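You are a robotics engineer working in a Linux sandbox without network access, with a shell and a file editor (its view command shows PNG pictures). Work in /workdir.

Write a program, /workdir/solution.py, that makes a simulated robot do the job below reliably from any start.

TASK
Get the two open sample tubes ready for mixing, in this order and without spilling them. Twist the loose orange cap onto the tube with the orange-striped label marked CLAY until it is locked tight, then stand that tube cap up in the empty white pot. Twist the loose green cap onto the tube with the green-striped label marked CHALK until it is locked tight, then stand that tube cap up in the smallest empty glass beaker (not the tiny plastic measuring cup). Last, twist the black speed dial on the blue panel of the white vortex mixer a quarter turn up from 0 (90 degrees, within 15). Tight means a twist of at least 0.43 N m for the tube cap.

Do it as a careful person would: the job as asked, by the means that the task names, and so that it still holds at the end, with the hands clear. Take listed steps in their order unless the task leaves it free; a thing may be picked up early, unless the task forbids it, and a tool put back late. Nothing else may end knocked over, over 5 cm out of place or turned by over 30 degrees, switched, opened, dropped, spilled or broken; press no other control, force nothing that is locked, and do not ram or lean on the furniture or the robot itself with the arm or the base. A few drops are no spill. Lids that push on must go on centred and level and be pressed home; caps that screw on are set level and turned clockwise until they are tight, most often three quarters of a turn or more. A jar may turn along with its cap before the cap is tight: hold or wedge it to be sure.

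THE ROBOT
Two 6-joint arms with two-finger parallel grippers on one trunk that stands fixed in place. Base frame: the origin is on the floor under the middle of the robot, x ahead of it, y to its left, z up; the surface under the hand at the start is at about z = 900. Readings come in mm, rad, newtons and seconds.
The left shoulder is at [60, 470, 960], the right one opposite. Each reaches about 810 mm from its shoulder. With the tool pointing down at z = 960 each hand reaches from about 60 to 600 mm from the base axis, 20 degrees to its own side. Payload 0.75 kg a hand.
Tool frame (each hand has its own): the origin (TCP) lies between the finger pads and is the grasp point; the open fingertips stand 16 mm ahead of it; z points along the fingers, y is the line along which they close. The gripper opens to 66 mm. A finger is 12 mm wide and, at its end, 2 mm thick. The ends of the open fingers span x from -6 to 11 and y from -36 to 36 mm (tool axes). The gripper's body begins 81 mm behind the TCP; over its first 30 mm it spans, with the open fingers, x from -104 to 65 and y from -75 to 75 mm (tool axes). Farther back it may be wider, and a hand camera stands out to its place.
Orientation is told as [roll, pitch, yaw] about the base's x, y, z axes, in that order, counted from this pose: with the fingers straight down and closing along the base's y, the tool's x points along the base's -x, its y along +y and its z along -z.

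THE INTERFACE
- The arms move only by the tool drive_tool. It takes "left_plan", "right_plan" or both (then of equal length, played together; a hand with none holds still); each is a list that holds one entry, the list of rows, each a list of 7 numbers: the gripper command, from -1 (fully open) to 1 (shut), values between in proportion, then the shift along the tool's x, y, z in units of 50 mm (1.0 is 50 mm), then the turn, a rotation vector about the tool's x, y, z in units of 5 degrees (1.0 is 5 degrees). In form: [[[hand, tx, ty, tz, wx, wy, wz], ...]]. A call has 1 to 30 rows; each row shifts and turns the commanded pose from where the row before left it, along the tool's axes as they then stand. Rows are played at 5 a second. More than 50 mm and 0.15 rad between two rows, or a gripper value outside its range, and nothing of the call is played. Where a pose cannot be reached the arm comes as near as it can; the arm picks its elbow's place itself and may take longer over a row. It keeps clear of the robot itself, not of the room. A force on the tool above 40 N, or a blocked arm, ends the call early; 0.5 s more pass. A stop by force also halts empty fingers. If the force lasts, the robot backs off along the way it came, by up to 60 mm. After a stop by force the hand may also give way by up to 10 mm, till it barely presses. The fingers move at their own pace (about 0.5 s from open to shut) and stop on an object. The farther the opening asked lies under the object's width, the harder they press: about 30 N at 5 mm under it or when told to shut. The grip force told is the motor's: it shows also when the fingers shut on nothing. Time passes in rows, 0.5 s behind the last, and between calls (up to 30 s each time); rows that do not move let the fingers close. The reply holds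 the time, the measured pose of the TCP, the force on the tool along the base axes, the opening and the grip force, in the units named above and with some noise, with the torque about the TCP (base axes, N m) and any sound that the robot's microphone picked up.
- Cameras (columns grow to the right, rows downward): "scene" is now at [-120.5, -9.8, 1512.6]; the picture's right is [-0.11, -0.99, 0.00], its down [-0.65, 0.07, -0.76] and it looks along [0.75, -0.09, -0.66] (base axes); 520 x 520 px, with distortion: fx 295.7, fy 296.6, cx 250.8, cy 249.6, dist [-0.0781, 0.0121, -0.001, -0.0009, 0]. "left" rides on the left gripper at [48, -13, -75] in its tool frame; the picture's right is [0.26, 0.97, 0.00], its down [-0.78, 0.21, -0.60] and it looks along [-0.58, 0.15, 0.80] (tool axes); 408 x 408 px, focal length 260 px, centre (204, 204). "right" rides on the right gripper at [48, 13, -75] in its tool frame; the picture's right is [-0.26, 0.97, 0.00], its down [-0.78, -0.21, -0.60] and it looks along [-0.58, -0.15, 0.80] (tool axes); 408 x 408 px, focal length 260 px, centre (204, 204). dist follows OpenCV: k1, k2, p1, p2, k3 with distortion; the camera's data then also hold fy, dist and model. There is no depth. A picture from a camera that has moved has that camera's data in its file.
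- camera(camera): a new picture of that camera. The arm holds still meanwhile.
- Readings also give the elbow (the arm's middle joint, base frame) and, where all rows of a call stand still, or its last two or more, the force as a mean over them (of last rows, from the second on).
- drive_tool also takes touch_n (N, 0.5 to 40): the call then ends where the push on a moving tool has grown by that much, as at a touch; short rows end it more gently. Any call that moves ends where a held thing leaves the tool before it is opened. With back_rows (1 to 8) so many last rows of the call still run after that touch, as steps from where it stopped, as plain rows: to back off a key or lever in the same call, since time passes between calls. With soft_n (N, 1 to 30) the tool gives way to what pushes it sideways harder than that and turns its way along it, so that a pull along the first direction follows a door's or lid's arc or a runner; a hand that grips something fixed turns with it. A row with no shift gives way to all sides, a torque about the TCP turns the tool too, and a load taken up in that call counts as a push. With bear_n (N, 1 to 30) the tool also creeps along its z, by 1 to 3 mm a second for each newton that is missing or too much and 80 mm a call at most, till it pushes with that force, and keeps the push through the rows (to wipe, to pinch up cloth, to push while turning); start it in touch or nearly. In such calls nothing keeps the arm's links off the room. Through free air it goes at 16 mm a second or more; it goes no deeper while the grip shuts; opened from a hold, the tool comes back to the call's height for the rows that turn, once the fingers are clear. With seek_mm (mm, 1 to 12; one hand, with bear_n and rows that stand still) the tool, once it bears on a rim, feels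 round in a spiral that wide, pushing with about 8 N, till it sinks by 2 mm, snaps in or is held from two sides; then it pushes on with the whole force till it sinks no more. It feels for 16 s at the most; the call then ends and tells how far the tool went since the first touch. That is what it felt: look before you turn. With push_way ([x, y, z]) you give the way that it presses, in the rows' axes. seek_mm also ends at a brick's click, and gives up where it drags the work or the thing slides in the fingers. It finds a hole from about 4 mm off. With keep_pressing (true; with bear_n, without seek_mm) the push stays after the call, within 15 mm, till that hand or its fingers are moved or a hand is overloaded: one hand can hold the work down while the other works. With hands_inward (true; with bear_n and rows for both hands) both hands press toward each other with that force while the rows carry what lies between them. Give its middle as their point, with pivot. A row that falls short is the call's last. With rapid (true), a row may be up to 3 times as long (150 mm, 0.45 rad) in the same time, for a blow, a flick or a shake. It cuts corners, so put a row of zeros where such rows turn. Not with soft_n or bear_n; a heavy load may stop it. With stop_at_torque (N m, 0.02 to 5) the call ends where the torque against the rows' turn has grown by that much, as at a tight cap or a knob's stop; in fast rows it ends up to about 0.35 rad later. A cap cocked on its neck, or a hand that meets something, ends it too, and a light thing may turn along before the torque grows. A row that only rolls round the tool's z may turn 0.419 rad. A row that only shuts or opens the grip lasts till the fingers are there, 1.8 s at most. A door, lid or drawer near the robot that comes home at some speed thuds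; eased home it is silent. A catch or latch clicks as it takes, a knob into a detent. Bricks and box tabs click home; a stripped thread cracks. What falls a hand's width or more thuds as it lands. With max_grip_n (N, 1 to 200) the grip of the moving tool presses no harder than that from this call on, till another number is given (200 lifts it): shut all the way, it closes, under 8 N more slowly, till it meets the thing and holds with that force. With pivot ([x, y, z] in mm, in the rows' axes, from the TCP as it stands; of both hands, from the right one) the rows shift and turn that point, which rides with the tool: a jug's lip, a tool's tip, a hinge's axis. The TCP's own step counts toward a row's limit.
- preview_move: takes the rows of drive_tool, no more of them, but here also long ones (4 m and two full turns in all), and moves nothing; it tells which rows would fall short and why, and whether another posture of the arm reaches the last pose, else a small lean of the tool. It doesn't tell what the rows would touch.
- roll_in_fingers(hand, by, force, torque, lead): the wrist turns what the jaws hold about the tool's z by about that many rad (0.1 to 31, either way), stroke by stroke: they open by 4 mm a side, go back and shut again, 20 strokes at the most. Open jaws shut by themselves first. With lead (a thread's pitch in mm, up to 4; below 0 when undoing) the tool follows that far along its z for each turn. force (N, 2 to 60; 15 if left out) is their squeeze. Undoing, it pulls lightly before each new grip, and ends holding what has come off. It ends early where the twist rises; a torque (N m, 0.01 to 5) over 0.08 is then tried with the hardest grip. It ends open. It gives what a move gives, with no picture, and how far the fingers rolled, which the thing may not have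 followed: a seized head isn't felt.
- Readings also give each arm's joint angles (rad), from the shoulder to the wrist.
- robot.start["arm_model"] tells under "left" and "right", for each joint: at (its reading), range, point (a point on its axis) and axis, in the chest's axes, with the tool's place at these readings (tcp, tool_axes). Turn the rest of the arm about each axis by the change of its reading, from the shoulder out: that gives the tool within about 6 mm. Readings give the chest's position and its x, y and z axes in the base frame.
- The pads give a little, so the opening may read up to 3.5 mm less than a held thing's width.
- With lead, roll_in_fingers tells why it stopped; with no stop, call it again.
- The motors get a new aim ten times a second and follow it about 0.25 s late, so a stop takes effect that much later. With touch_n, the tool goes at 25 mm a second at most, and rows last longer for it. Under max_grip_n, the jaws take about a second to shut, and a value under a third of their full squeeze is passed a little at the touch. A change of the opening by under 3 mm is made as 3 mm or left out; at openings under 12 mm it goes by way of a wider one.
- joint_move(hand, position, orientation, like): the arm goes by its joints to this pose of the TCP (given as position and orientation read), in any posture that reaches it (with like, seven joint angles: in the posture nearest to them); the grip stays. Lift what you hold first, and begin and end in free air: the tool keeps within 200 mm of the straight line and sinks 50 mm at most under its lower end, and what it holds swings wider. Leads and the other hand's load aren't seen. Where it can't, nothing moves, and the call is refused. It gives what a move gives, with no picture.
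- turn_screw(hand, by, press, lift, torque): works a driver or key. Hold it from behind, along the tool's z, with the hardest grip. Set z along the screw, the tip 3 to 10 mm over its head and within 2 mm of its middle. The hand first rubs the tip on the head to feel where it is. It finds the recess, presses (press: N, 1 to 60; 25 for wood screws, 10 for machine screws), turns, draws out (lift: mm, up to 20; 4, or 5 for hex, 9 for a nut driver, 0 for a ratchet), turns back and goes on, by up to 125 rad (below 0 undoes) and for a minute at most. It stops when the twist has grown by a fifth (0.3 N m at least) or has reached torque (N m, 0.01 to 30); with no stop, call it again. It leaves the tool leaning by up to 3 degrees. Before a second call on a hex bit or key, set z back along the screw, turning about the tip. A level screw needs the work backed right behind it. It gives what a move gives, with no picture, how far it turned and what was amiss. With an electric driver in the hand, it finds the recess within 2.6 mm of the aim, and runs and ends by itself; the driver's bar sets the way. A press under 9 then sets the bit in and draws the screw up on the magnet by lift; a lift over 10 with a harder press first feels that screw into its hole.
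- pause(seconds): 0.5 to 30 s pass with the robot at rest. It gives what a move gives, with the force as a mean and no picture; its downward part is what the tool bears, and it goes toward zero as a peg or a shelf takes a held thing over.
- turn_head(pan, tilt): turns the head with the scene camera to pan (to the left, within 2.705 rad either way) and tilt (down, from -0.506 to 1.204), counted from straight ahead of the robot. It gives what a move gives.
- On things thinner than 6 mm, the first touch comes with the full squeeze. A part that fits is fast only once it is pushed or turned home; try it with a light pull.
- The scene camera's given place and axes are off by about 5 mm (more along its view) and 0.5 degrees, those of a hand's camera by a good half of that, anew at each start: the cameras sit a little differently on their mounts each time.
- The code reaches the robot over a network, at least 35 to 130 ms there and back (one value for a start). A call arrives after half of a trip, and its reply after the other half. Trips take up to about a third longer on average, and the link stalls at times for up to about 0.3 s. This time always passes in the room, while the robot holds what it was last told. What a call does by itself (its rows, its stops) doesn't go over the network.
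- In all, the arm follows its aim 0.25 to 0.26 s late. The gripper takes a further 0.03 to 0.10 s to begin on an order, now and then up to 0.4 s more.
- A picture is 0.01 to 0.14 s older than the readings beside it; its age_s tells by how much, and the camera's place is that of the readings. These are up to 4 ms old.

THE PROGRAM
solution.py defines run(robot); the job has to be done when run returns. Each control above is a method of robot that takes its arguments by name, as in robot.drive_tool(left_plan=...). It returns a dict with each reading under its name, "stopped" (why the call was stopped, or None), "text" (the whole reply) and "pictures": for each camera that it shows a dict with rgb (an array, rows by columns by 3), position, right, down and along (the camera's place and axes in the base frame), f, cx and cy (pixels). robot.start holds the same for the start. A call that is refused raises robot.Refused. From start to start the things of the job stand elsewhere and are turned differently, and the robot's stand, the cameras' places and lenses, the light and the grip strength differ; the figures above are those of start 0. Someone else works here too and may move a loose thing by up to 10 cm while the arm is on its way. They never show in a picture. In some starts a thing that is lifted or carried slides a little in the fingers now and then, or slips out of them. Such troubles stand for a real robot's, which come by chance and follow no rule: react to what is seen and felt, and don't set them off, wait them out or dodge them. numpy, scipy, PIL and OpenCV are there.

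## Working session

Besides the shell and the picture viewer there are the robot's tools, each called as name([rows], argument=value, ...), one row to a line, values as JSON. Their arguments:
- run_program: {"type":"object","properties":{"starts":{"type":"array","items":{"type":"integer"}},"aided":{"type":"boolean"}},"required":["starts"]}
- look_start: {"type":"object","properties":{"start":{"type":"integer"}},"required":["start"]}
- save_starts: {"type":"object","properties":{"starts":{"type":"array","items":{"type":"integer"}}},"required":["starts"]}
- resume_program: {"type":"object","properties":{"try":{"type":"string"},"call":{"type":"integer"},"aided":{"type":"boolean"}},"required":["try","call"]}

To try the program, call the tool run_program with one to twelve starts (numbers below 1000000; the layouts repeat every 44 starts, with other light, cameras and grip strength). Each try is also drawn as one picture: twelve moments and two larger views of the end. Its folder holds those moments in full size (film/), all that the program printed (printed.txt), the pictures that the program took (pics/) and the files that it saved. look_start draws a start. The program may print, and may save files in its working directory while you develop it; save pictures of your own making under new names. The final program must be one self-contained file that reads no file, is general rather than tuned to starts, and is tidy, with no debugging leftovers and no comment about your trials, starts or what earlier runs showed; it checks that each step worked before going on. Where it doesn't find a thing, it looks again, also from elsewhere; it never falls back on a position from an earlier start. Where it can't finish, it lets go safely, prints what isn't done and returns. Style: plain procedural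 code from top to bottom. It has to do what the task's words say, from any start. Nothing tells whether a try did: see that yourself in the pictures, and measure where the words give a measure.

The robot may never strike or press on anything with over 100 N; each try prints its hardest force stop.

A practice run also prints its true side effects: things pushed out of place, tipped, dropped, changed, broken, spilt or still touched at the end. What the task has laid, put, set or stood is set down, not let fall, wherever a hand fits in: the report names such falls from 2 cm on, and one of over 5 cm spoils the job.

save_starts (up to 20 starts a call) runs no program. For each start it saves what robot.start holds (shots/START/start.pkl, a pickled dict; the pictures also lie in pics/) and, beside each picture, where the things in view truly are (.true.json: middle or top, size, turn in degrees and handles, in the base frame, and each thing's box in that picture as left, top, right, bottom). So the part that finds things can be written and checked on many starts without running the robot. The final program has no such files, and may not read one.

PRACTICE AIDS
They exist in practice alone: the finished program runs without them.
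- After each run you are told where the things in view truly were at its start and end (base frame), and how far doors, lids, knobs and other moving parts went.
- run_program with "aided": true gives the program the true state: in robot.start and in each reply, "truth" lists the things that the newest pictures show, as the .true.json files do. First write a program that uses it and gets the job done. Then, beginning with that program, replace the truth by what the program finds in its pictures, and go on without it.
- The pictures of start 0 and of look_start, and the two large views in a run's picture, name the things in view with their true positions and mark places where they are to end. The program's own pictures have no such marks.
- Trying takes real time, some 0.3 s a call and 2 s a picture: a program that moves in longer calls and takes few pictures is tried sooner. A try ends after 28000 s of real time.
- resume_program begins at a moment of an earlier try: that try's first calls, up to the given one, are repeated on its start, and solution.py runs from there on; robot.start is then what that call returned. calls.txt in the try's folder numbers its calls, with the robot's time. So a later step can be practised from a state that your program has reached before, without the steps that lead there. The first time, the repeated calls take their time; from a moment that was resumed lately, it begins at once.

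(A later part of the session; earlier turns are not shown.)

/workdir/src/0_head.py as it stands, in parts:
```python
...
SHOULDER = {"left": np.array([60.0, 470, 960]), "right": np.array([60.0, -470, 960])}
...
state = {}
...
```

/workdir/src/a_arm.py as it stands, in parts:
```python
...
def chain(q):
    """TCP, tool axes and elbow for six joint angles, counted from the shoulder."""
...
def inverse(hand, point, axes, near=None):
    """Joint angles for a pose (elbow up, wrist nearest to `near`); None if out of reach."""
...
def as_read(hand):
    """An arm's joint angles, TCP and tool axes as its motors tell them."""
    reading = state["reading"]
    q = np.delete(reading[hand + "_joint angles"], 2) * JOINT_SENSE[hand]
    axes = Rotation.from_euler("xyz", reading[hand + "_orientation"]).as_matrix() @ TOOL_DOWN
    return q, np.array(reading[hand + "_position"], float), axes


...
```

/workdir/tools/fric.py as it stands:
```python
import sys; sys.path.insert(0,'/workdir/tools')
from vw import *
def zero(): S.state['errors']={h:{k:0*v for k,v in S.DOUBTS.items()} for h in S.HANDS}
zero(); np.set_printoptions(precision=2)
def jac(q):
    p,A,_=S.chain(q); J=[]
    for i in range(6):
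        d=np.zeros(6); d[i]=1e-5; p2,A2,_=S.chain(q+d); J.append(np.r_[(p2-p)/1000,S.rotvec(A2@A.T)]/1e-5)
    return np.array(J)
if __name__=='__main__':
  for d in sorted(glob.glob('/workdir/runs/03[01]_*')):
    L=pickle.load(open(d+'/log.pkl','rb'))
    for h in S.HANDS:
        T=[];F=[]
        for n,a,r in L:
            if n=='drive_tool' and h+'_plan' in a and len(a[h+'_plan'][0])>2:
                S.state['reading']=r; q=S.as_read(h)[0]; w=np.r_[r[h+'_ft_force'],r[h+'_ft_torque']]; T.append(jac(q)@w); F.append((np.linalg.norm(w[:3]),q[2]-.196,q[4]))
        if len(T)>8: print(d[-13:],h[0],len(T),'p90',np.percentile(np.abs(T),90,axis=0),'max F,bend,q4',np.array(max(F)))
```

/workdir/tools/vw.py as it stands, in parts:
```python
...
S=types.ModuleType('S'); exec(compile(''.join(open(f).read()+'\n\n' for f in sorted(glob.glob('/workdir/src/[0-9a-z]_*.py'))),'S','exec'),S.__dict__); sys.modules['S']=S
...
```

View /workdir/tmp/a.png

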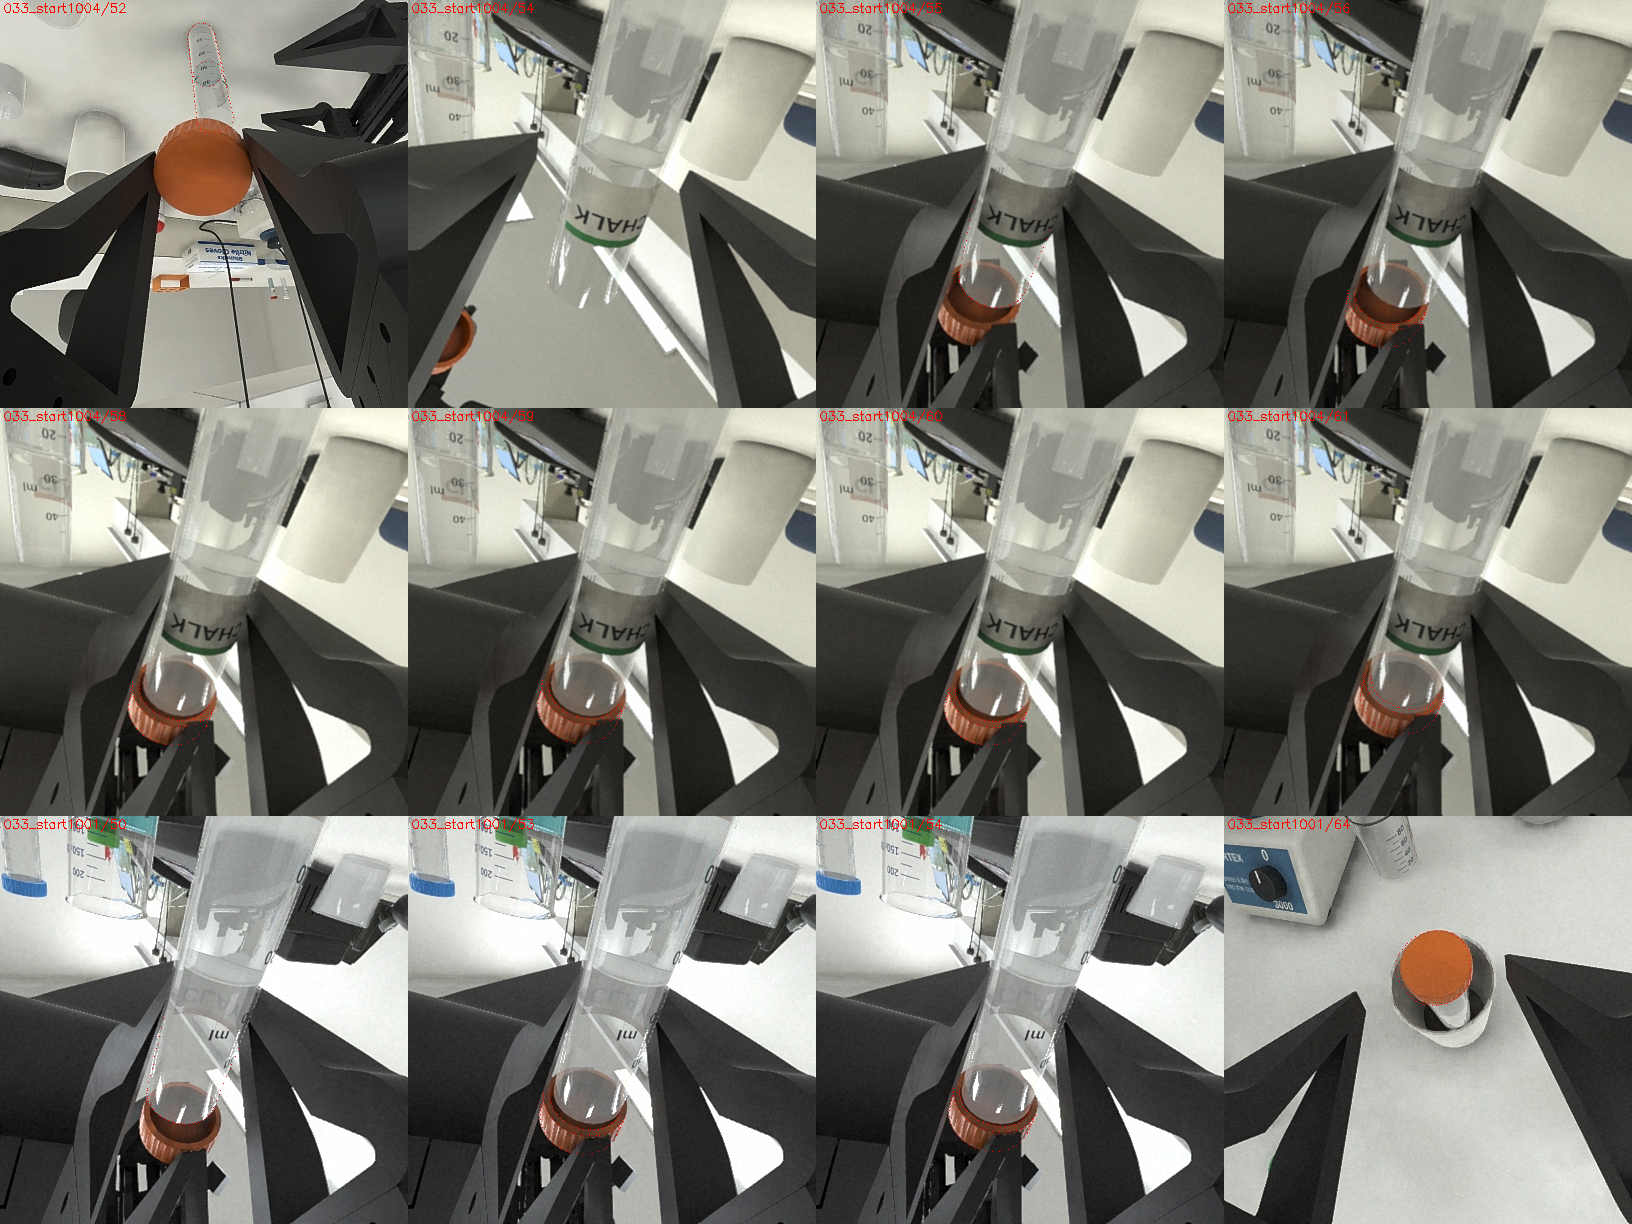

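```bash
cd /workdir && cat > tools/sing.py <<'EOF'
import sys; sys.path.insert(0,'/workdir/tools')
from fric import *
from scipy.spatial.transform import Rotation as Rot
for d in sorted(sum((glob.glob('/workdir/runs/'+p) for p in sys.argv[1:]),[])):
    L=pickle.load(open(d+'/log.pkl','rb')); last={}
    for i,(n,a,r) in enumerate(L):
        if 'clock' not in r: continue
        S.state['reading']=r
        for h in S.HANDS:
            q=S.as_read(h)[0]
            if n=='drive_tool' and h+'_plan' in a and h in last and (q[4]*last[h][4]<0 or 'out of reach' in r['text']):
                bad=[l for l in r['text'].split('\n') if 'reach' in l]
                p,A,_=S.chain(last[h]); qq=last[h]; tr=[]
                for row in a[h+'_plan'][0]:
                    p=p+A@np.array(row[1:4])*50; A=A@Rot.from_rotvec(np.radians(np.array(row[4:])*5)).as_matrix(); x=S.inverse(h,p+S.SHOULDER[h],A,qq)
                    if x is not None: qq=x
                    if abs(qq[4])<0.2: tr.append('%.2f/%.2f'%(qq[4],qq[3]))
                print(d[-8:],i+1,h[0],'BAD' if bad else 'ok ',q[3:5],' '.join(tr),bad[0][55:170] if bad else '')
            last[h]=q
EOF
python3 tools/sing.py '033*' | cut -c1-230; grep -h "^seek" runs/013_start12/printed.txt | cut -c1-700
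```

```text
tart1001 101 l ok  [-0.18 -0.52] 0.18/-0.23 0.03/-0.53 -0.13/-0.11 
tart1001 136 l ok  [-0.12  1.82] -0.06/-0.29 0.10/-0.04 
tart1002 80 l ok  [ 0.02 -0.59] 0.09/-0.17 -0.07/0.21 
tart1002 120 l BAD [-0.09 -0.01] -0.14/-0.04 0.01/0.97 0.16/0.10 n: row 5 (row 5: the arm can't take that pose from this posture; short by 28.0 mm and 0.122 rad)
tart1002 192 r ok  [-0.11 -0.56] 0.07/0.10 -0.08/-0.23 
tart1002 234 r ok  [-0.03  1.91] -0.12/-0.04 0.03/-0.29 0.18/-0.13 
tart1002 259 r ok  [-0.1  -0.56] 0.18/-0.00 0.04/0.22 -0.11/-0.15 
tart1002 309 r ok  [-0.02  1.9 ] -0.11/-0.06 0.04/-0.18 0.19/-0.11 
tart1002 338 r ok  [-0.08 -0.56] 0.15/-0.00 -0.01/-0.75 -0.16/-0.12 
tart1002 381 r ok  [-0.03  1.9 ] -0.11/-0.05 0.04/-0.23 0.19/-0.12 
tart1002 405 r ok  [-0.1  -0.55] 0.16/-0.01 0.01/1.07 -0.16/-0.11 
tart1002 450 r ok  [-0.04  1.9 ] -0.09/-0.02 0.06/-0.20 
tart1002 475 r ok  [-0.09 -0.55] 0.16/-0.01 0.01/1.12 -0.15/-0.12 
tart1002 525 r BAD [ 0.05 -0.01] -0.10/-0.02 0.05/-0.26 0.20/-0.14 an: row 4 (row 4: the arm can't take that pose from this posture; short by 9.0 mm and 0.035 rad)
tart1003 103 l BAD [-0.13  0.02] 0.12/-0.13 -0.04/0.34 n: row 12 (row 12: the arm can't take that pose from this posture; short by 7.0 mm and 0.035 rad)
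tart1003 105 l ok  [-0.   -0.75] -0.08/0.00 -0.16/-0.04 
tart1003 109 l ok  [0.01 1.86] -0.12/-0.06 0.04/0.31 0.20/0.09 
tart1003 134 l ok  [ 0.   -0.76] 0.12/-0.15 -0.05/0.33 
tart1003 175 l ok  [0.02 1.87] -0.11/-0.05 0.04/0.18 
tart1003 200 l ok  [ 0.01 -0.76] 0.12/-0.14 -0.04/0.33 
tart1003 237 l ok  [0.02 1.88] -0.12/-0.05 0.04/0.25 0.20/0.08 
tart1003 310 l BAD [-0.21  0.03] 0.04/-0.26 -0.12/0.08 n: row 13 (row 13: the arm can't take that pose from this posture; short by 23.0 mm and 0.105 rad)
tart1003 338 r BAD [0.02 1.55]  an: row 1 (row 1: the arm can't take that pose from this posture; short by 0.0 mm and 0.052 rad)
tart1003 346 l ok  [0.01 1.86] -0.07/-0.09 0.09/0.11 
tart1004 124 l ok  [ 0.05 -0.64] 0.16/-0.01 -0.01/1.10 -0.17/0.13 
tart1004 172 l ok  [0.09 1.84] -0.15/0.03 0.02/0.76 0.18/0.16 
seek 76.9 C [347.5, 162.2, 1027.9] [7.6, -3.7, 9.6] -0.04 34.5 q7 1.522 H [0.2, -1.2, 2.2] 0.1 | [347.0, 158.0, 1017.0] yaw 4.0 tilt 5 [350.0, 158.0, 956.0] yaw -125.0 tilt 5 ['the left tool went since the first touch: [-6.0, 1.0, -0.1]']
```

```bash
cd /workdir && cut -c1-175 tmp/plan.txt
```

```text
 0 || T69(12) l0.3 440,-175(0) D r 0.62 106(0) || T155(14) r0.0 415,125(1) D l 0.34 87(12) || dial left 0.0 0.0 2.35 1.57(0) 2s
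 1 || l0.0 402,-116(1) D r 0.7 106(0) || T86(12) r0.0 370,225(0) D l 0.55 135(2) || dial left 0.0 0.0 2.35 1.57(0) 2s
 2 || T223(16) l0.55 415,-150(1) D r 0.47 106(1) || T118(14) l0.0 390,-100(1) D r 0.7 87(0) || dial left 0.0 0.0 2.35 1.57(0) 3s
 3 || T25(11) l0.0 365,-225(0) D r 0.7 106(0) || T125(13) r0.0 415,125(1) D r 0.4 87(2) || dial left 0.0 0.0 2.35 1.57(0) 2s
 4 || l0.0 453,-184(0) D r 0.4 106(1) || r0.0 453,151(5) D l 0.4 87(1) || dial left 0.0 0.0 2.35 1.57(0) 2s
 5 || T114(13) l0.0 420,-150(1) D r 0.7 106(0) || T62(12) r0.0 420,125(1) D l 0.62 87(1) || dial left 0.0 0.0 2.35 1.57(0) 2s
 6 || T24(11) l0.0 370,-225(0) D r 0.7 106(0) || T44(11) r0.0 420,200(0) D l 0.62 87(0) || dial left 0.0 0.0 2.35 1.57(0) 2s
 7 || l0.0 453,-147(6) D r 0.55 106(1) || T101(13) r0.0 465,175(0) D l 0.4 87(1) || dial left 0.0 0.0 2.35 1.57(0) 2s
 8 || T28(11) l0.0 455,-175(0) D r 0.7 106(0) || T54(11) r0.0 455,175(0) D l 0.7 87(0) || dial left 0.0 0.0 2.35 1.57(0) 2s
 9 || T49(11) l0.0 415,-200(0) D r 0.7 106(0) || r0.0 355,197(0) D l 0.22 87(2) || dial left 0.0 0.0 2.35 1.57(0) 2s
10 || T174(15) l0.0 360,-225(0) D r 0.22 106(2) || T30(22) C40(10) r0.0 410,100(1) D r 0.47 87(1) || dial left 0.0 0.0 2.35 1.57(0) 7s
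11 || T131(14) l0.0 415,-150(1) D r 0.7 106(0) || T39(11) r0.0 440,150(0) D r 0.34 87(2) || dial left 0.0 0.0 2.35 1.57(0) 1s
12 || T167(14) l0.0 440,-150(0) D r 0.62 106(0) || r0.0 359,153(1) D l 0.7 87(0) || dial left 0.0 0.0 0.8 1.57(1) 2s
13 || l0.0 430,-158(0) D r 0.4 106(1) || T38(11) r0.0 400,200(1) D l 0.7 87(0) || dial left -0.1 -0.1 1.4 0.78(10) 5s
14 || T228(16) l0.0 315,-100(0) D r 0.7 135(0) || T27(11) l0.0 440,-150(0) D r 0.34 87(2) || dial left 0.0 0.0 2.35 1.57(0) 3s
15 || T44(11) l0.0 450,-150(0) D r 0.62 106(0) || T103(13) r0.0 425,125(1) D r 0.22 135(14) || dial left 0.0 0.0 2.35 1.57(0) 3s
16 || T71(12) l0.0 365,-225(2) D r 0.55 106(1) || r0.0 373,170(0) D r 0.4 87(1) || dial left 0.0 0.0 2.35 1.57(0) 4s
17 || l0.0 378,-227(1) D r 0.47 106(1) || T76(12) r0.0 440,150(0) D r 0.34 87(1) || dial left 0.0 0.0 2.35 1.57(0) 2s
18 || T124(14) l0.55 440,-150(0) D r 0.7 106(0) || C32(8) r0.0 411,125(0) D r 0.55 87(1) || dial left 0.0 0.0 2.35 1.57(0) 5s
19 || l0.0 414,-123(3) D r 0.7 106(0) || T42(11) r0.0 465,175(0) D!! r 0.34 87(20) || dial left 0.0 0.0 2.35 1.57(0) 2s
20 || T123(13) l0.0 440,-150(0) D r 0.7 106(0) || r0.0 378,219(0) D l 0.55 87(3) || dial left 0.0 0.0 2.35 1.57(0) 2s
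21 || l0.0 376,-195(0) D r 0.7 106(0) || T142(14) r0.0 415,125(1) D l 0.55 87(1) || dial left 0.0 0.0 2.35 1.57(0) 2s
22 || T65(12) r0.0 440,150(0) D l 0.62 106(0) || T83(12) r0.0 465,175(0) D l 0.47 87(1) || dial left 0.0 0.0 2.35 1.57(0) 2s
23 || T88(12) r0.0 450,150(0) D l 0.4 106(1) || T165(14) r0.0 450,150(0) D l 0.28 87(2) || dial left 0.0 0.0 2.35 1.57(0) 2s
24 || T197(16) r0.0 390,100(0) D l 0.55 106(1) || T69(12) r0.0 440,175(0) D l 0.47 87(1) || dial left 0.0 0.0 2.35 1.57(0) 2s
25 || l0.0 381,-126(6) D r 0.62 106(0) || T152(14) r0.0 440,175(0) D l 0.34 87(2) || dial left 0.0 0.0 2.35 1.57(0) 2s
26 || T89(17) l0.0 415,-150(1) D r 0.62 106(0) || r0.0 339,199(0) D l 0.7 87(0) || dial left 0.0 -0.1 1.4 1.57(4) 2s
27 || T127(13) l0.0 365,-225(1) D r 0.7 106(0) || T35(18) C11(7) r0.0 465,175(0) D l 0.47 87(1) || dial left 0.0 -0.2 1.4 1.57(8) 5s
28 || T160(14) l0.0 315,-100(0) D r 0.7 135(0) || T28(11) l0.0 440,-150(0) D!! r 0.47 87(21) || dial left 0.0 0.0 2.35 1.57(0) 4s
29 || l0.55 379,-135(5) D r 0.7 106(0) || T67(14) l0.0 390,-100(1) D r 0.4 135(2) || dial left 0.0 0.0 2.35 1.57(0) 3s
30 || l0.3 304,-185(6) D r 0.7 106(0) || T239(23) r0.0 465,175(0) D!! r 0.47 87(12) || dial left 0.0 0.0 2.35 1.57(0) 14s
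31 || T69(38) l0.0 365,-50(13) D r 0.4 106(1) || C11(7) r0.0 425,164(0) D r 0.28 87(2) || dial left 0.0 0.0 2.35 1.57(0) 6s
32 || l0.0 340,-31(23) D r 0.7 106(0) || T103(13) r0.0 415,125(1) D r 0.34 87(1) || dial left 0.0 0.0 2.35 1.57(0) 6s
33 || T38(11) l0.0 405,-200(0) D r 0.7 106(0) || r0.0 381,120(9) D l 0.34 87(10) || dial left 0.0 0.0 2.35 1.57(0) 9s
34 || l0.0 344,-165(3) D r 0.62 106(0) || T81(12) r0.0 415,125(1) D r 0.47 87(1) || dial left 0.0 0.0 2.35 1.57(0) 2s
35 || T85(36) l0.3 425,-200(13) D r 0.7 106(0) || T46(11) l0.0 450,-150(0) D r 0.55 87(1) || dial left 0.0 0.0 2.35 1.57(0) 4s
36 || T25(11) l0.0 370,-225(0) D r 0.7 106(0) || T59(12) r0.0 420,200(0) D l 0.62 87(0) || dial left 0.0 0.0 2.35 1.57(0) 2s
37 || T116(13) l0.0 365,-225(1) D!! r 0.28 106(23) || T88(20) C46(8) l0.0 440,-150(0) D r 0.62 87(0) || dial left 0.0 0.0 2.35 1.57(0) 6s
38 || T179(15) l0.0 415,-125(0) D r 0.7 106(0) || T49(11) r0.0 440,150(0) D l 0.55 87(1) || dial left 0.0 0.0 2.35 1.57(0) 4s
39 || T179(15) l0.0 365,-150(0) D r 0.7 106(0) || T89(12) l0.0 440,-150(2) D r 0.4 87(1) || dial left -0.2 -0.3 2.35 0.78(14) 6s
40 || l0.8 362,-133(6) D r 0.7 106(0) || T44(21) l0.0 390,-100(1) D r 0.62 87(0) || dial left 0.0 0.0 2.35 1.57(0) 6s
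41 || T107(19) l0.55 415,-125(1) D l 0.47 106(1) || T43(11) r0.0 315,50(1) D r 0.22 135(2) || dial left 0.0 0.0 2.35 1.57(0) 15s
42 || l0.0 367,-187(0) D r 0.62 106(0) || r0.0 405,175(1) D l 0.7 87(0) || dial left 0.0 0.0 2.35 1.57(0) 2s
43 || T90(21) C112(12) l0.0 380,-75(1) D l 0.55 106(1) || r0.0 420,176(0) D l 0.7 87(0) || dial left 0.0 0.0 2.35 1.57(0) 2s
```

```bash
cd /workdir; ls; ls src tools exp; wc -l src/*
```

```text
__pycache__
dev
exp
pics
runs
shots
solution.py
src
start0
tmp
tools
exp:
common.py
dev.py
e1.py
e2.py
e3.py
e4.py
e5.py
e6.py
e7.py
e8.py
lay.py
p1.py

src:
0_head.py
a_arm.py
b_view.py
c_outline.py
d_calibrate.py
d_survey.py
e_plan.py
f_steps.py
y_note.py
z_run.py

tools:
cal.py
cal2.py
cal3.py
cal3a.py
cal4.py
cal5.py
camerr.py
cmpfit.py
ev2.py
evalbare.py
evalfit.py
evalplan.py
evalsurvey.py
evalsurvey2.py
fit30.py
fric.py
fric2.py
layouts.py
leads.py
leads2.py
lg.sh
meanpatch.py
mk.sh
mont.py
pics.py
sagfit.py
scenemean.py
shapefit.py
showbad.py
showshots.py
sing.py
summ.py
t1.py
t2.py
t3.py
tagpics.py
taufit.py
tipfit.py
tips.py
unwrap.py
vw.py
zoomtube.py
   51 src/0_head.py
  311 src/a_arm.py
   66 src/b_view.py
  174 src/c_outline.py
   97 src/d_calibrate.py
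  158 src/d_survey.py
  257 src/e_plan.py
  346 src/f_steps.py
    1 src/y_note.py
   40 src/z_run.py
 1501 total
```

```bash
cd /workdir; cat src/0_head.py src/a_arm.py src/b_view.py
```

```text
"""Cap two sample tubes, stand them in the pot and the beaker, and set the mixer's dial."""
import warnings
from itertools import product

import cv2
import numpy as np
from scipy.optimize import least_squares
from scipy.spatial import cKDTree
from scipy.spatial.distance import cdist
from scipy.spatial.transform import Rotation

warnings.filterwarnings("ignore", message="Gimbal lock")

# The robot (mm, rad).
HANDS = ("left", "right")
SHOULDER = {"left": np.array([60.0, 470, 960]), "right": np.array([60.0, -470, 960])}
UPPER_ARM, FOREARM, HAND_LENGTH, ELBOW_BEND = 305.85, 300.0, 199.7, 0.196
JOINT_LOW = np.array([-3.0, -1.75, 0.1, -3.0, -1.78, -3.0])
JOINT_HIGH = np.array([3.0, 1.2, 3.0, 3.0, 2.17, 3.0])
JOINT_SENSE = {"left": np.array([-1, 1, 1, -1, 1, -1]), "right": np.ones(6)}
JOINT_DEADBAND = np.array([0.0008, 0.0012, 0.0015, 0.003, 0.003, 0.004])
TOOL_DOWN = np.diag([-1.0, 1.0, -1.0])
FULL_OPENING, OPENING = 66.0, 58.0
FINGER_OUTLINE = np.array([[12.4, 13.6, -6], [9.2, 0, 16], [-1.2, 0, 16], [-11.9, 2.9, -14]])
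UP = np.array([0.0, 0.0, 1.0])

# Balls (x, y, z, radius) that enclose an open hand, in its own axes.
FINGER_BALLS = np.array([[4, 3, 10, 7], [2, 6, -6, 11], [8, 10, -26, 13], [-8, 10, -26, 13],
                         [14, 14, -50, 16], [-14, 14, -50, 16], [0, 14, -72, 18]]) + [0, OPENING / 2, 0, 0]
BODY_BALLS = np.vstack([[[0, y, -95, 20] for y in range(-60, 61, 24)], [[0, 0, z, 42] for z in (-140, -172, -205)],
                        [[51, 13, -87, 17], [51, -13, -87, 17], [-55, 0, -126, 23], [-92, 0, -126, 23]]])
HAND_BALLS = np.vstack([BODY_BALLS, FINGER_BALLS, FINGER_BALLS * [1, -1, 1, 1], [[0, 0, z, 12] for z in (-5, -30, -55)]])

# The things (mm).
TABLE, OVERHEAD = 900.0, 1130.0
JOBS = (("CLAY tube", "orange cap", "pot"), ("CHALK tube", "green cap", "beaker"))
THINGS = ("pot", "orange cap", "green cap", "dial", "CLAY tube", "CHALK tube", "beaker")
SIZES = {"tube": (15, 110), "capped tube": (18, 114), "cap": (18, 12), "pot": (32, 90), "beaker": (28, 71)}
RIM, CAP_SEAT = 110.0, 101.5
DIAL_HEIGHT, DIAL_DIP, DIAL_TURN = 53.0, 0.63, np.pi / 2

state = {}


class Trouble(Exception):
    """A step didn't work as meant."""


def form(name):
    """What a thing is, apart from its colour."""
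    return "capped tube" if name in state["capped"] else name.split()[-1]
# ---------------------------------------------------------------- arm geometry

def turn(axis, angle):
    """Rotation matrix about a unit axis."""
    return Rotation.from_rotvec(np.multiply(axis, angle)).as_matrix()


def turn_y(angle):
    c, s = np.cos(angle), np.sin(angle)
    return np.array([[c, 0, s], [0, 1, 0], [-s, 0, c]])


def turn_z(angle):
    c, s = np.cos(angle), np.sin(angle)
    return np.array([[c, -s, 0], [s, c, 0], [0, 0, 1]])


def rotvec(matrix):
    return Rotation.from_matrix(matrix).as_rotvec()


def unit(v):
    return v / np.linalg.norm(v, axis=-1, keepdims=True)


def at_height(point, z):
    return np.array([point[0], point[1], z], float)


def tool_axes(heading, dip, roll=0.0):
    """Tool pointing along a heading and dipping under the horizon, its camera underneath."""
    return turn_z(heading) @ turn_y(dip + np.pi / 2) @ turn_z(roll)


def other(hand):
    return HANDS[hand == "left"]


def outward(hand, point):
    """Heading from a hand's shoulder to a point."""
    return np.arctan2(point[1] - SHOULDER[hand][1], point[0] - SHOULDER[hand][0])


def span(hand, point):
    """Horizontal distance from a hand's shoulder to a point."""
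    return np.hypot(point[1] - SHOULDER[hand][1], point[0] - SHOULDER[hand][0])


def chain(q):
    """TCP, tool axes and elbow for six joint angles, counted from the shoulder."""
    base = turn_z(q[0])
    elbow = (base @ turn_y(q[1] + ELBOW_BEND))[:, 2] * UPPER_ARM
    forearm = base @ turn_y(q[1] + q[2])
    axes = forearm @ turn_z(q[3]) @ turn_y(q[4]) @ turn_z(q[5])
    return elbow + forearm[:, 2] * FOREARM + axes[:, 2] * HAND_LENGTH, axes, elbow


def shoulder(hand):
    return SHOULDER[hand] + state["errors"][hand]["shoulder"]


def forward(hand, q):
    """TCP, tool axes and elbow in the base frame."""
    point, axes, elbow = chain(q)
    return point + shoulder(hand), axes, elbow + shoulder(hand)


def inverse(hand, point, axes, near=None):
    """Joint angles for a pose (elbow up, wrist nearest to `near`); None if out of reach."""
    wrist = point - axes[:, 2] * HAND_LENGTH - shoulder(hand)
    cosine = (wrist @ wrist - UPPER_ARM ** 2 - FOREARM ** 2) / (2 * UPPER_ARM * FOREARM)
    if abs(cosine) > 0.992:
        return None
    bend = np.arccos(cosine)
    heading = np.arctan2(wrist[1], wrist[0])
    lean = (np.arctan2(np.hypot(wrist[0], wrist[1]), wrist[2])
            - np.arctan2(FOREARM * np.sin(bend), UPPER_ARM + FOREARM * cosine))
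    local = (turn_z(heading) @ turn_y(lean + bend)).T @ axes
    pitch, twist = np.arccos(np.clip(local[2, 2], -1, 1)), np.arctan2(local[1, 2], local[0, 2])
    if abs(twist - (0.0 if near is None else near[3])) > np.pi / 2:
        pitch, twist = -pitch, twist - np.pi * np.sign(twist)
    rest = (turn_z(twist) @ turn_y(pitch)).T @ local
    q = np.array([heading, lean - ELBOW_BEND, bend + ELBOW_BEND,
                  twist, pitch, np.arctan2(rest[1, 0], rest[0, 0])])
    return q if leeway(hand, q) > 0 else None


def leeway(hand, q):
    """The angle that is left to the joint nearest its limit."""
    read = q - state["errors"][hand]["joints"]
    return min((read - JOINT_LOW).min(), (JOINT_HIGH - read).min())


def posture(hand, point, axes, near=None):
    """Joint angles for a pose that has to be within reach."""
    q = inverse(hand, point, axes, near)
    if q is None:
        raise Trouble(f"the {hand} arm can't reach {np.round(point)}")
    return q


def give(q):
    """How far each soft joint sags under gravity, and how far friction makes it trail."""
    angles = np.cumsum([q[1], q[2], q[4]]) + [ELBOW_BEND, 0, 0]
    load = np.sin(angles) @ [0.61, 0.60, 0.20]
    sag = np.array([0, 0.026 * load, 0.006, 0, 0.004 * np.sin(angles[2]), 0])
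    drag = np.array([0.0025, 0.004 + 0.0135 * load, 0.006, 0.0025, 0.0035, 0.0025])
    return sag, drag


# ---------------------------------------------------------------- moving

def call(name, **arguments):
    """Use one control of the robot and keep its readings."""
    try:
        reply = getattr(state["robot"], name)(**arguments)
    except state["robot"].Refused as refusal:
        raise Trouble(f"the robot refused: {refusal}") from None
    if "clock" in reply:
        state["reading"] = reply
    return reply


def as_read(hand):
    """An arm's joint angles, TCP and tool axes as its motors tell them."""
    reading = state["reading"]
    q = np.delete(reading[hand + "_joint angles"], 2) * JOINT_SENSE[hand]
    axes = Rotation.from_euler("xyz", reading[hand + "_orientation"]).as_matrix() @ TOOL_DOWN
    return q, np.array(reading[hand + "_position"], float), axes


def corrected(read, errors):
    """The true TCP and tool axes of an arm whose readings have these errors."""
    q, point, axes = read
    (before, old_axes, _), (after, new_axes, _) = chain(q), chain(q + errors["joints"])
    return point + after - before + errors["shoulder"], new_axes @ old_axes.T @ axes


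def joints(hand):
    return as_read(hand)[0] + state["errors"][hand]["joints"]


def pose(hand):
    return corrected(as_read(hand), state["errors"][hand])


def gap(hand):
    return state["reading"][hand + "_finger_gap"]


def rows_between(hand, start, end):
    """The rows that take the commanded pose from start to end."""
    shift, spin = end[0] - start[0], rotvec(start[1].T @ end[1])
    count = int(max(np.linalg.norm(shift) / 48, np.linalg.norm(spin) / 0.145)) + 1
    rows = []
    for k in range(count):
        axes = start[1] @ turn(spin, k / count)
        step = np.r_[axes.T @ shift / 50, np.degrees(spin) / 5] / count
        rows.append([state["grip"][hand]] + step.tolist())
    return rows


def present(hand):
    """The posture that matches an arm's pose, which is read more finely than its joints."""
    q = inverse(hand, *pose(hand), joints(hand))
    return joints(hand) if q is None or abs(q - joints(hand)).max() > 0.02 else q


def drive(hand, postures, **options):
    """Drive through postures, a row each, leading every joint by its error, sag and friction; gives why it stopped."""
    def command(q, way):
        sag, drag = give(q)
        return chain(q - state["errors"][hand]["joints"] - sag + drag * way)

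    q, way = present(hand), state["way"][hand]
    aim, rows, ways = command(q, way), [], []
    for goal in postures:
        moving = abs(goal - q) > JOINT_DEADBAND
        q, way = np.where(moving, goal, q), np.where(moving, np.sign(goal - q), way)
        last, aim = aim, command(q, way)
        rows += rows_between(hand, last, aim)
        ways += [way] * (len(rows) - len(ways))
    for k in range(0, len(rows), 30):
        reply = call("drive_tool", **{hand + "_plan": [rows[k:k + 30]]}, **options)
        if reply["stopped"]:
            slacken(hand)
            return reply["stopped"]
        state["way"][hand] = ways[min(k + 29, len(rows) - 1)]
    return None


def follow(hand, poses, **options):
    """Drive through poses; gives why it stopped."""
    postures = [joints(hand)]
    for point, axes in poses:
        postures.append(posture(hand, point, axes, postures[-1]))
    return drive(hand, postures[1:], **options)


def slacken(hand):
    """Note that the robot has made the measured pose its commanded one."""
    sag, drag = give(joints(hand))
    state["way"][hand] = np.clip(sag / drag, -1, 1)


def line(start, end, step=30.0, spin_step=0.11):
    """Poses along a straight line, easing into the last one."""
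    spin = rotvec(end[1] @ start[1].T)
    count = max(np.linalg.norm(end[0] - start[0]) / step, np.linalg.norm(spin) / spin_step)
    shares = np.arange(1, int(count) + 2) / (int(count) + 1)
    if count > 0.6:
        shares = np.r_[shares[:-1], 1 - 0.3 * shares[0], 1]
    return [(start[0] + (end[0] - start[0]) * s, turn(spin, s) @ start[1]) for s in shares]


def move(hand, point, axes=None, within=1.5, step=30.0):
    """Go straight to a pose and correct until the readings lie near enough to it."""
    axes = pose(hand)[1] if axes is None else axes
    for attempt in range(5):
        here = pose(hand)
        off = np.linalg.norm(point - here[0])
        askew = np.linalg.norm(rotvec(axes @ here[1].T))
        if off < within and askew < 0.008 + 0.004 * within:
            return
        stopped = follow(hand, line(here, (point, axes), step))
        # In a stretched arm the joints' friction alone can read as a force that stops it.
        if stopped and (attempt or joints(hand)[2] > 0.8):
            raise Trouble(f"the {hand} hand was stopped: {stopped}")
    if np.linalg.norm(point - pose(hand)[0]) > within + 6:
        raise Trouble(f"the {hand} hand doesn't get to {np.round(point)}")


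def lifted(hand, q, share=1.0):
    """A posture a good way higher: lifted about the shoulder or, close to that, straight up."""
    point, axes, _ = forward(hand, q)
    near = span(hand, point - HAND_LENGTH * axes[:, 2]) < 270
    straight = inverse(hand, point + 130 * share * UP, axes, q) if near else None
    return q - [0, 0.3 * share, 0, 0, 0, 0] if straight is None else straight


def arm_balls(hand, q):
    """Balls (x, y, z, radius) that enclose a hand and its forearm."""
    point, axes, elbow = forward(hand, q)
    forearm = elbow + np.outer([0.3, 0.5, 0.7, 0.85], point - HAND_LENGTH * axes[:, 2] - elbow)
    return np.vstack([np.c_[point + HAND_BALLS[:, :3] @ axes.T, HAND_BALLS[:, 3]], np.c_[forearm, [42] * 4]])


def lowest(hand, q):
    """The height of a hand's lowest part."""
    point, axes, _ = forward(hand, q)
    return point[2] + (HAND_BALLS[:, :3] @ axes[2] - HAND_BALLS[:, 3]).min()


def raised(hand, q, height=OVERHEAD):
    """A posture lifted until the hand is high over everything."""
    while lowest(hand, q) < height:
        q = lifted(hand, q, 0.1)
    return q


def swing(hand, q):
    """Go by the joints to a posture in free air, no lower than the way's ends."""
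    state["parked"].discard(hand)
    postures, floor = [joints(hand)], min(lowest(hand, joints(hand)), lowest(hand, q)) - 12
    for between in np.linspace(joints(hand), q, 200):
        between = raised(hand, between, floor)
        (point, axes, _), (last_point, last_axes, _) = chain(between), chain(postures[-1])
        if np.linalg.norm(point - last_point) > 36 or np.trace(axes @ last_axes.T) < 1 + 2 * np.cos(0.115):
            postures.append(between)
    stopped = drive(hand, postures[1:] + [q])
    if stopped or abs(joints(hand) - q).max() > 0.25:
        note("swing", hand, stopped, joints(hand), q)
        reposture(hand, q)


def reposture(hand, q):
    """Leave it to the robot to bring an arm into a posture in free air."""
    read = q - state["errors"][hand]["joints"]
    point, axes, _ = chain(read)
    reply = call("joint_move", hand=hand, position=(point + SHOULDER[hand]).tolist(),
                 orientation=Rotation.from_matrix(axes @ TOOL_DOWN).as_euler("xyz").tolist(),
                 like=np.insert(read * JOINT_SENSE[hand], 2, 0).tolist())
    slacken(hand)
    if reply["stopped"]:
        raise Trouble(f"the {hand} arm was stopped: {reply['stopped']}")


def go_to(hand, point, axes):
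    """From high up, swing over a pose and come down to it."""
    swing(hand, raised(hand, posture(hand, point, axes)))
    move(hand, point, axes, within=5)


def rise(hand):
    move(hand, *forward(hand, raised(hand, joints(hand)))[:2], within=25)


def park(*hands):
    """Take hands out of the way of the scene camera and of each other."""
    for hand in hands:
        if hand not in state["parked"]:
            side = 1 if hand == "left" else -1
            swing(hand, inverse(hand, np.array([280, 400 * side, 1200.0]), tool_axes(-0.3 * side, 1.4)))
            state["parked"].add(hand)


def set_grip(hand, opening, **options):
    """Ask for an opening in mm; 0 shuts the fingers."""
    state["grip"][hand] = float(np.clip(1 - 2 * opening / FULL_OPENING, -1, 1))
    row = [state["grip"][hand], 0, 0, 0, 0, 0, 0]
    call("drive_tool", **{hand + "_plan": [[row]]}, **options)
# ---------------------------------------------------------------- pictures

def view_of(picture):
    """A picture with its camera's place, axes and lens, and its colours on a log scale."""
    colours = np.log(np.asarray(picture["rgb"], np.float32) + 12)
    return {"place": np.array(picture["position"], float),
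            "axes": np.array([picture["right"], picture["down"], picture["along"]], float).T,
            "focal": np.array([picture["f"], picture.get("fy", picture["f"])], float),
            "centre": np.array([picture["cx"], picture["cy"]], float),
            "dist": picture.get("dist"), "colours": colours, "grey": colours.mean(2),
            "open": np.pad(np.ones(np.subtract(colours.shape[:2], 4), np.float32), 2)}


def project(view, points):
    """Pixels of points in the base frame."""
    local = (points - view["place"]) @ view["axes"]
    flat = local[..., :2] / np.maximum(local[..., 2:], 1.0)
    if view["dist"] is not None:
        k1, k2, p1, p2, k3 = view["dist"]
        r2 = (flat ** 2).sum(-1, keepdims=True)
        gain = 1 + r2 * (k1 + r2 * (k2 + r2 * k3)) + 2 * (flat @ [[p2], [p1]])
        flat = flat * gain + r2 * [p2, p1]
    return view["centre"] + view["focal"] * flat


def sample(image, pixels):
    """Interpolated values of an image at an array of pixels."""
    flat = pixels.reshape(-1, 2).astype(np.float32)
    padded = np.resize(flat, (len(flat) // 1024 + 1, 1024, 2))
    values = cv2.remap(image, padded, None, cv2.INTER_LINEAR, borderMode=cv2.BORDER_REPLICATE)
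    return values.reshape(-1, *image.shape[2:])[:len(flat)].reshape(pixels.shape[:-1] + image.shape[2:])


def hues(view):
    """Brightness, redness and blueness of each pixel, relative to the white things in the picture."""
    low, high = np.percentile(view["grey"][view["open"] > 0], [70, 95])
    white = np.median(view["colours"][(view["grey"] >= low) & (view["grey"] <= high)], 0)
    return (view["colours"] - white) @ np.float32([[1 / 3, 1, 0], [1 / 3, -1, -1], [1 / 3, 0, 1]])


def finger_corners(hand):
    """The corners of both fingers' outlines in the base frame, as the readings place them."""
    point, axes = pose(hand)
    corners = (FINGER_OUTLINE + [0, gap(hand) / 2, 0]) * np.array([[[1, -1, 1]], [[1, 1, 1]]])
    return point + corners @ axes.T


def aimed(view, errors):
    """A hand camera's view with the place and axes that it truly has, given its arm's errors."""
    point, axes = corrected(view["read"], errors)
    axes = axes @ turn(errors["aim"], 1)
    return dict(view, place=point + axes @ (view["mount"] + errors["eye"]), axes=axes @ view["facing"])


def look(hand):
    """Take a picture with a hand's camera, and mask the fingers out."""
    view = view_of(call("camera", camera=hand)["pictures"][hand])
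    _, point, axes = view["read"] = as_read(hand)
    view["mount"], view["facing"] = (view["place"] - point) @ axes, axes.T @ view["axes"]
    view = aimed(view, state["errors"][hand])
    hidden = np.zeros(view["open"].shape, np.uint8)
    for back, tip, heel, root in project(view, finger_corners(hand)):
        wedge = [tip + 600 * unit(back - tip), tip, heel, heel + 600 * unit(root - heel)]
        cv2.fillPoly(hidden, [np.round(wedge).astype(np.int32)], 1)
    view["open"] *= 1 - cv2.dilate(hidden, np.ones((7, 7), np.uint8))
    return view
```

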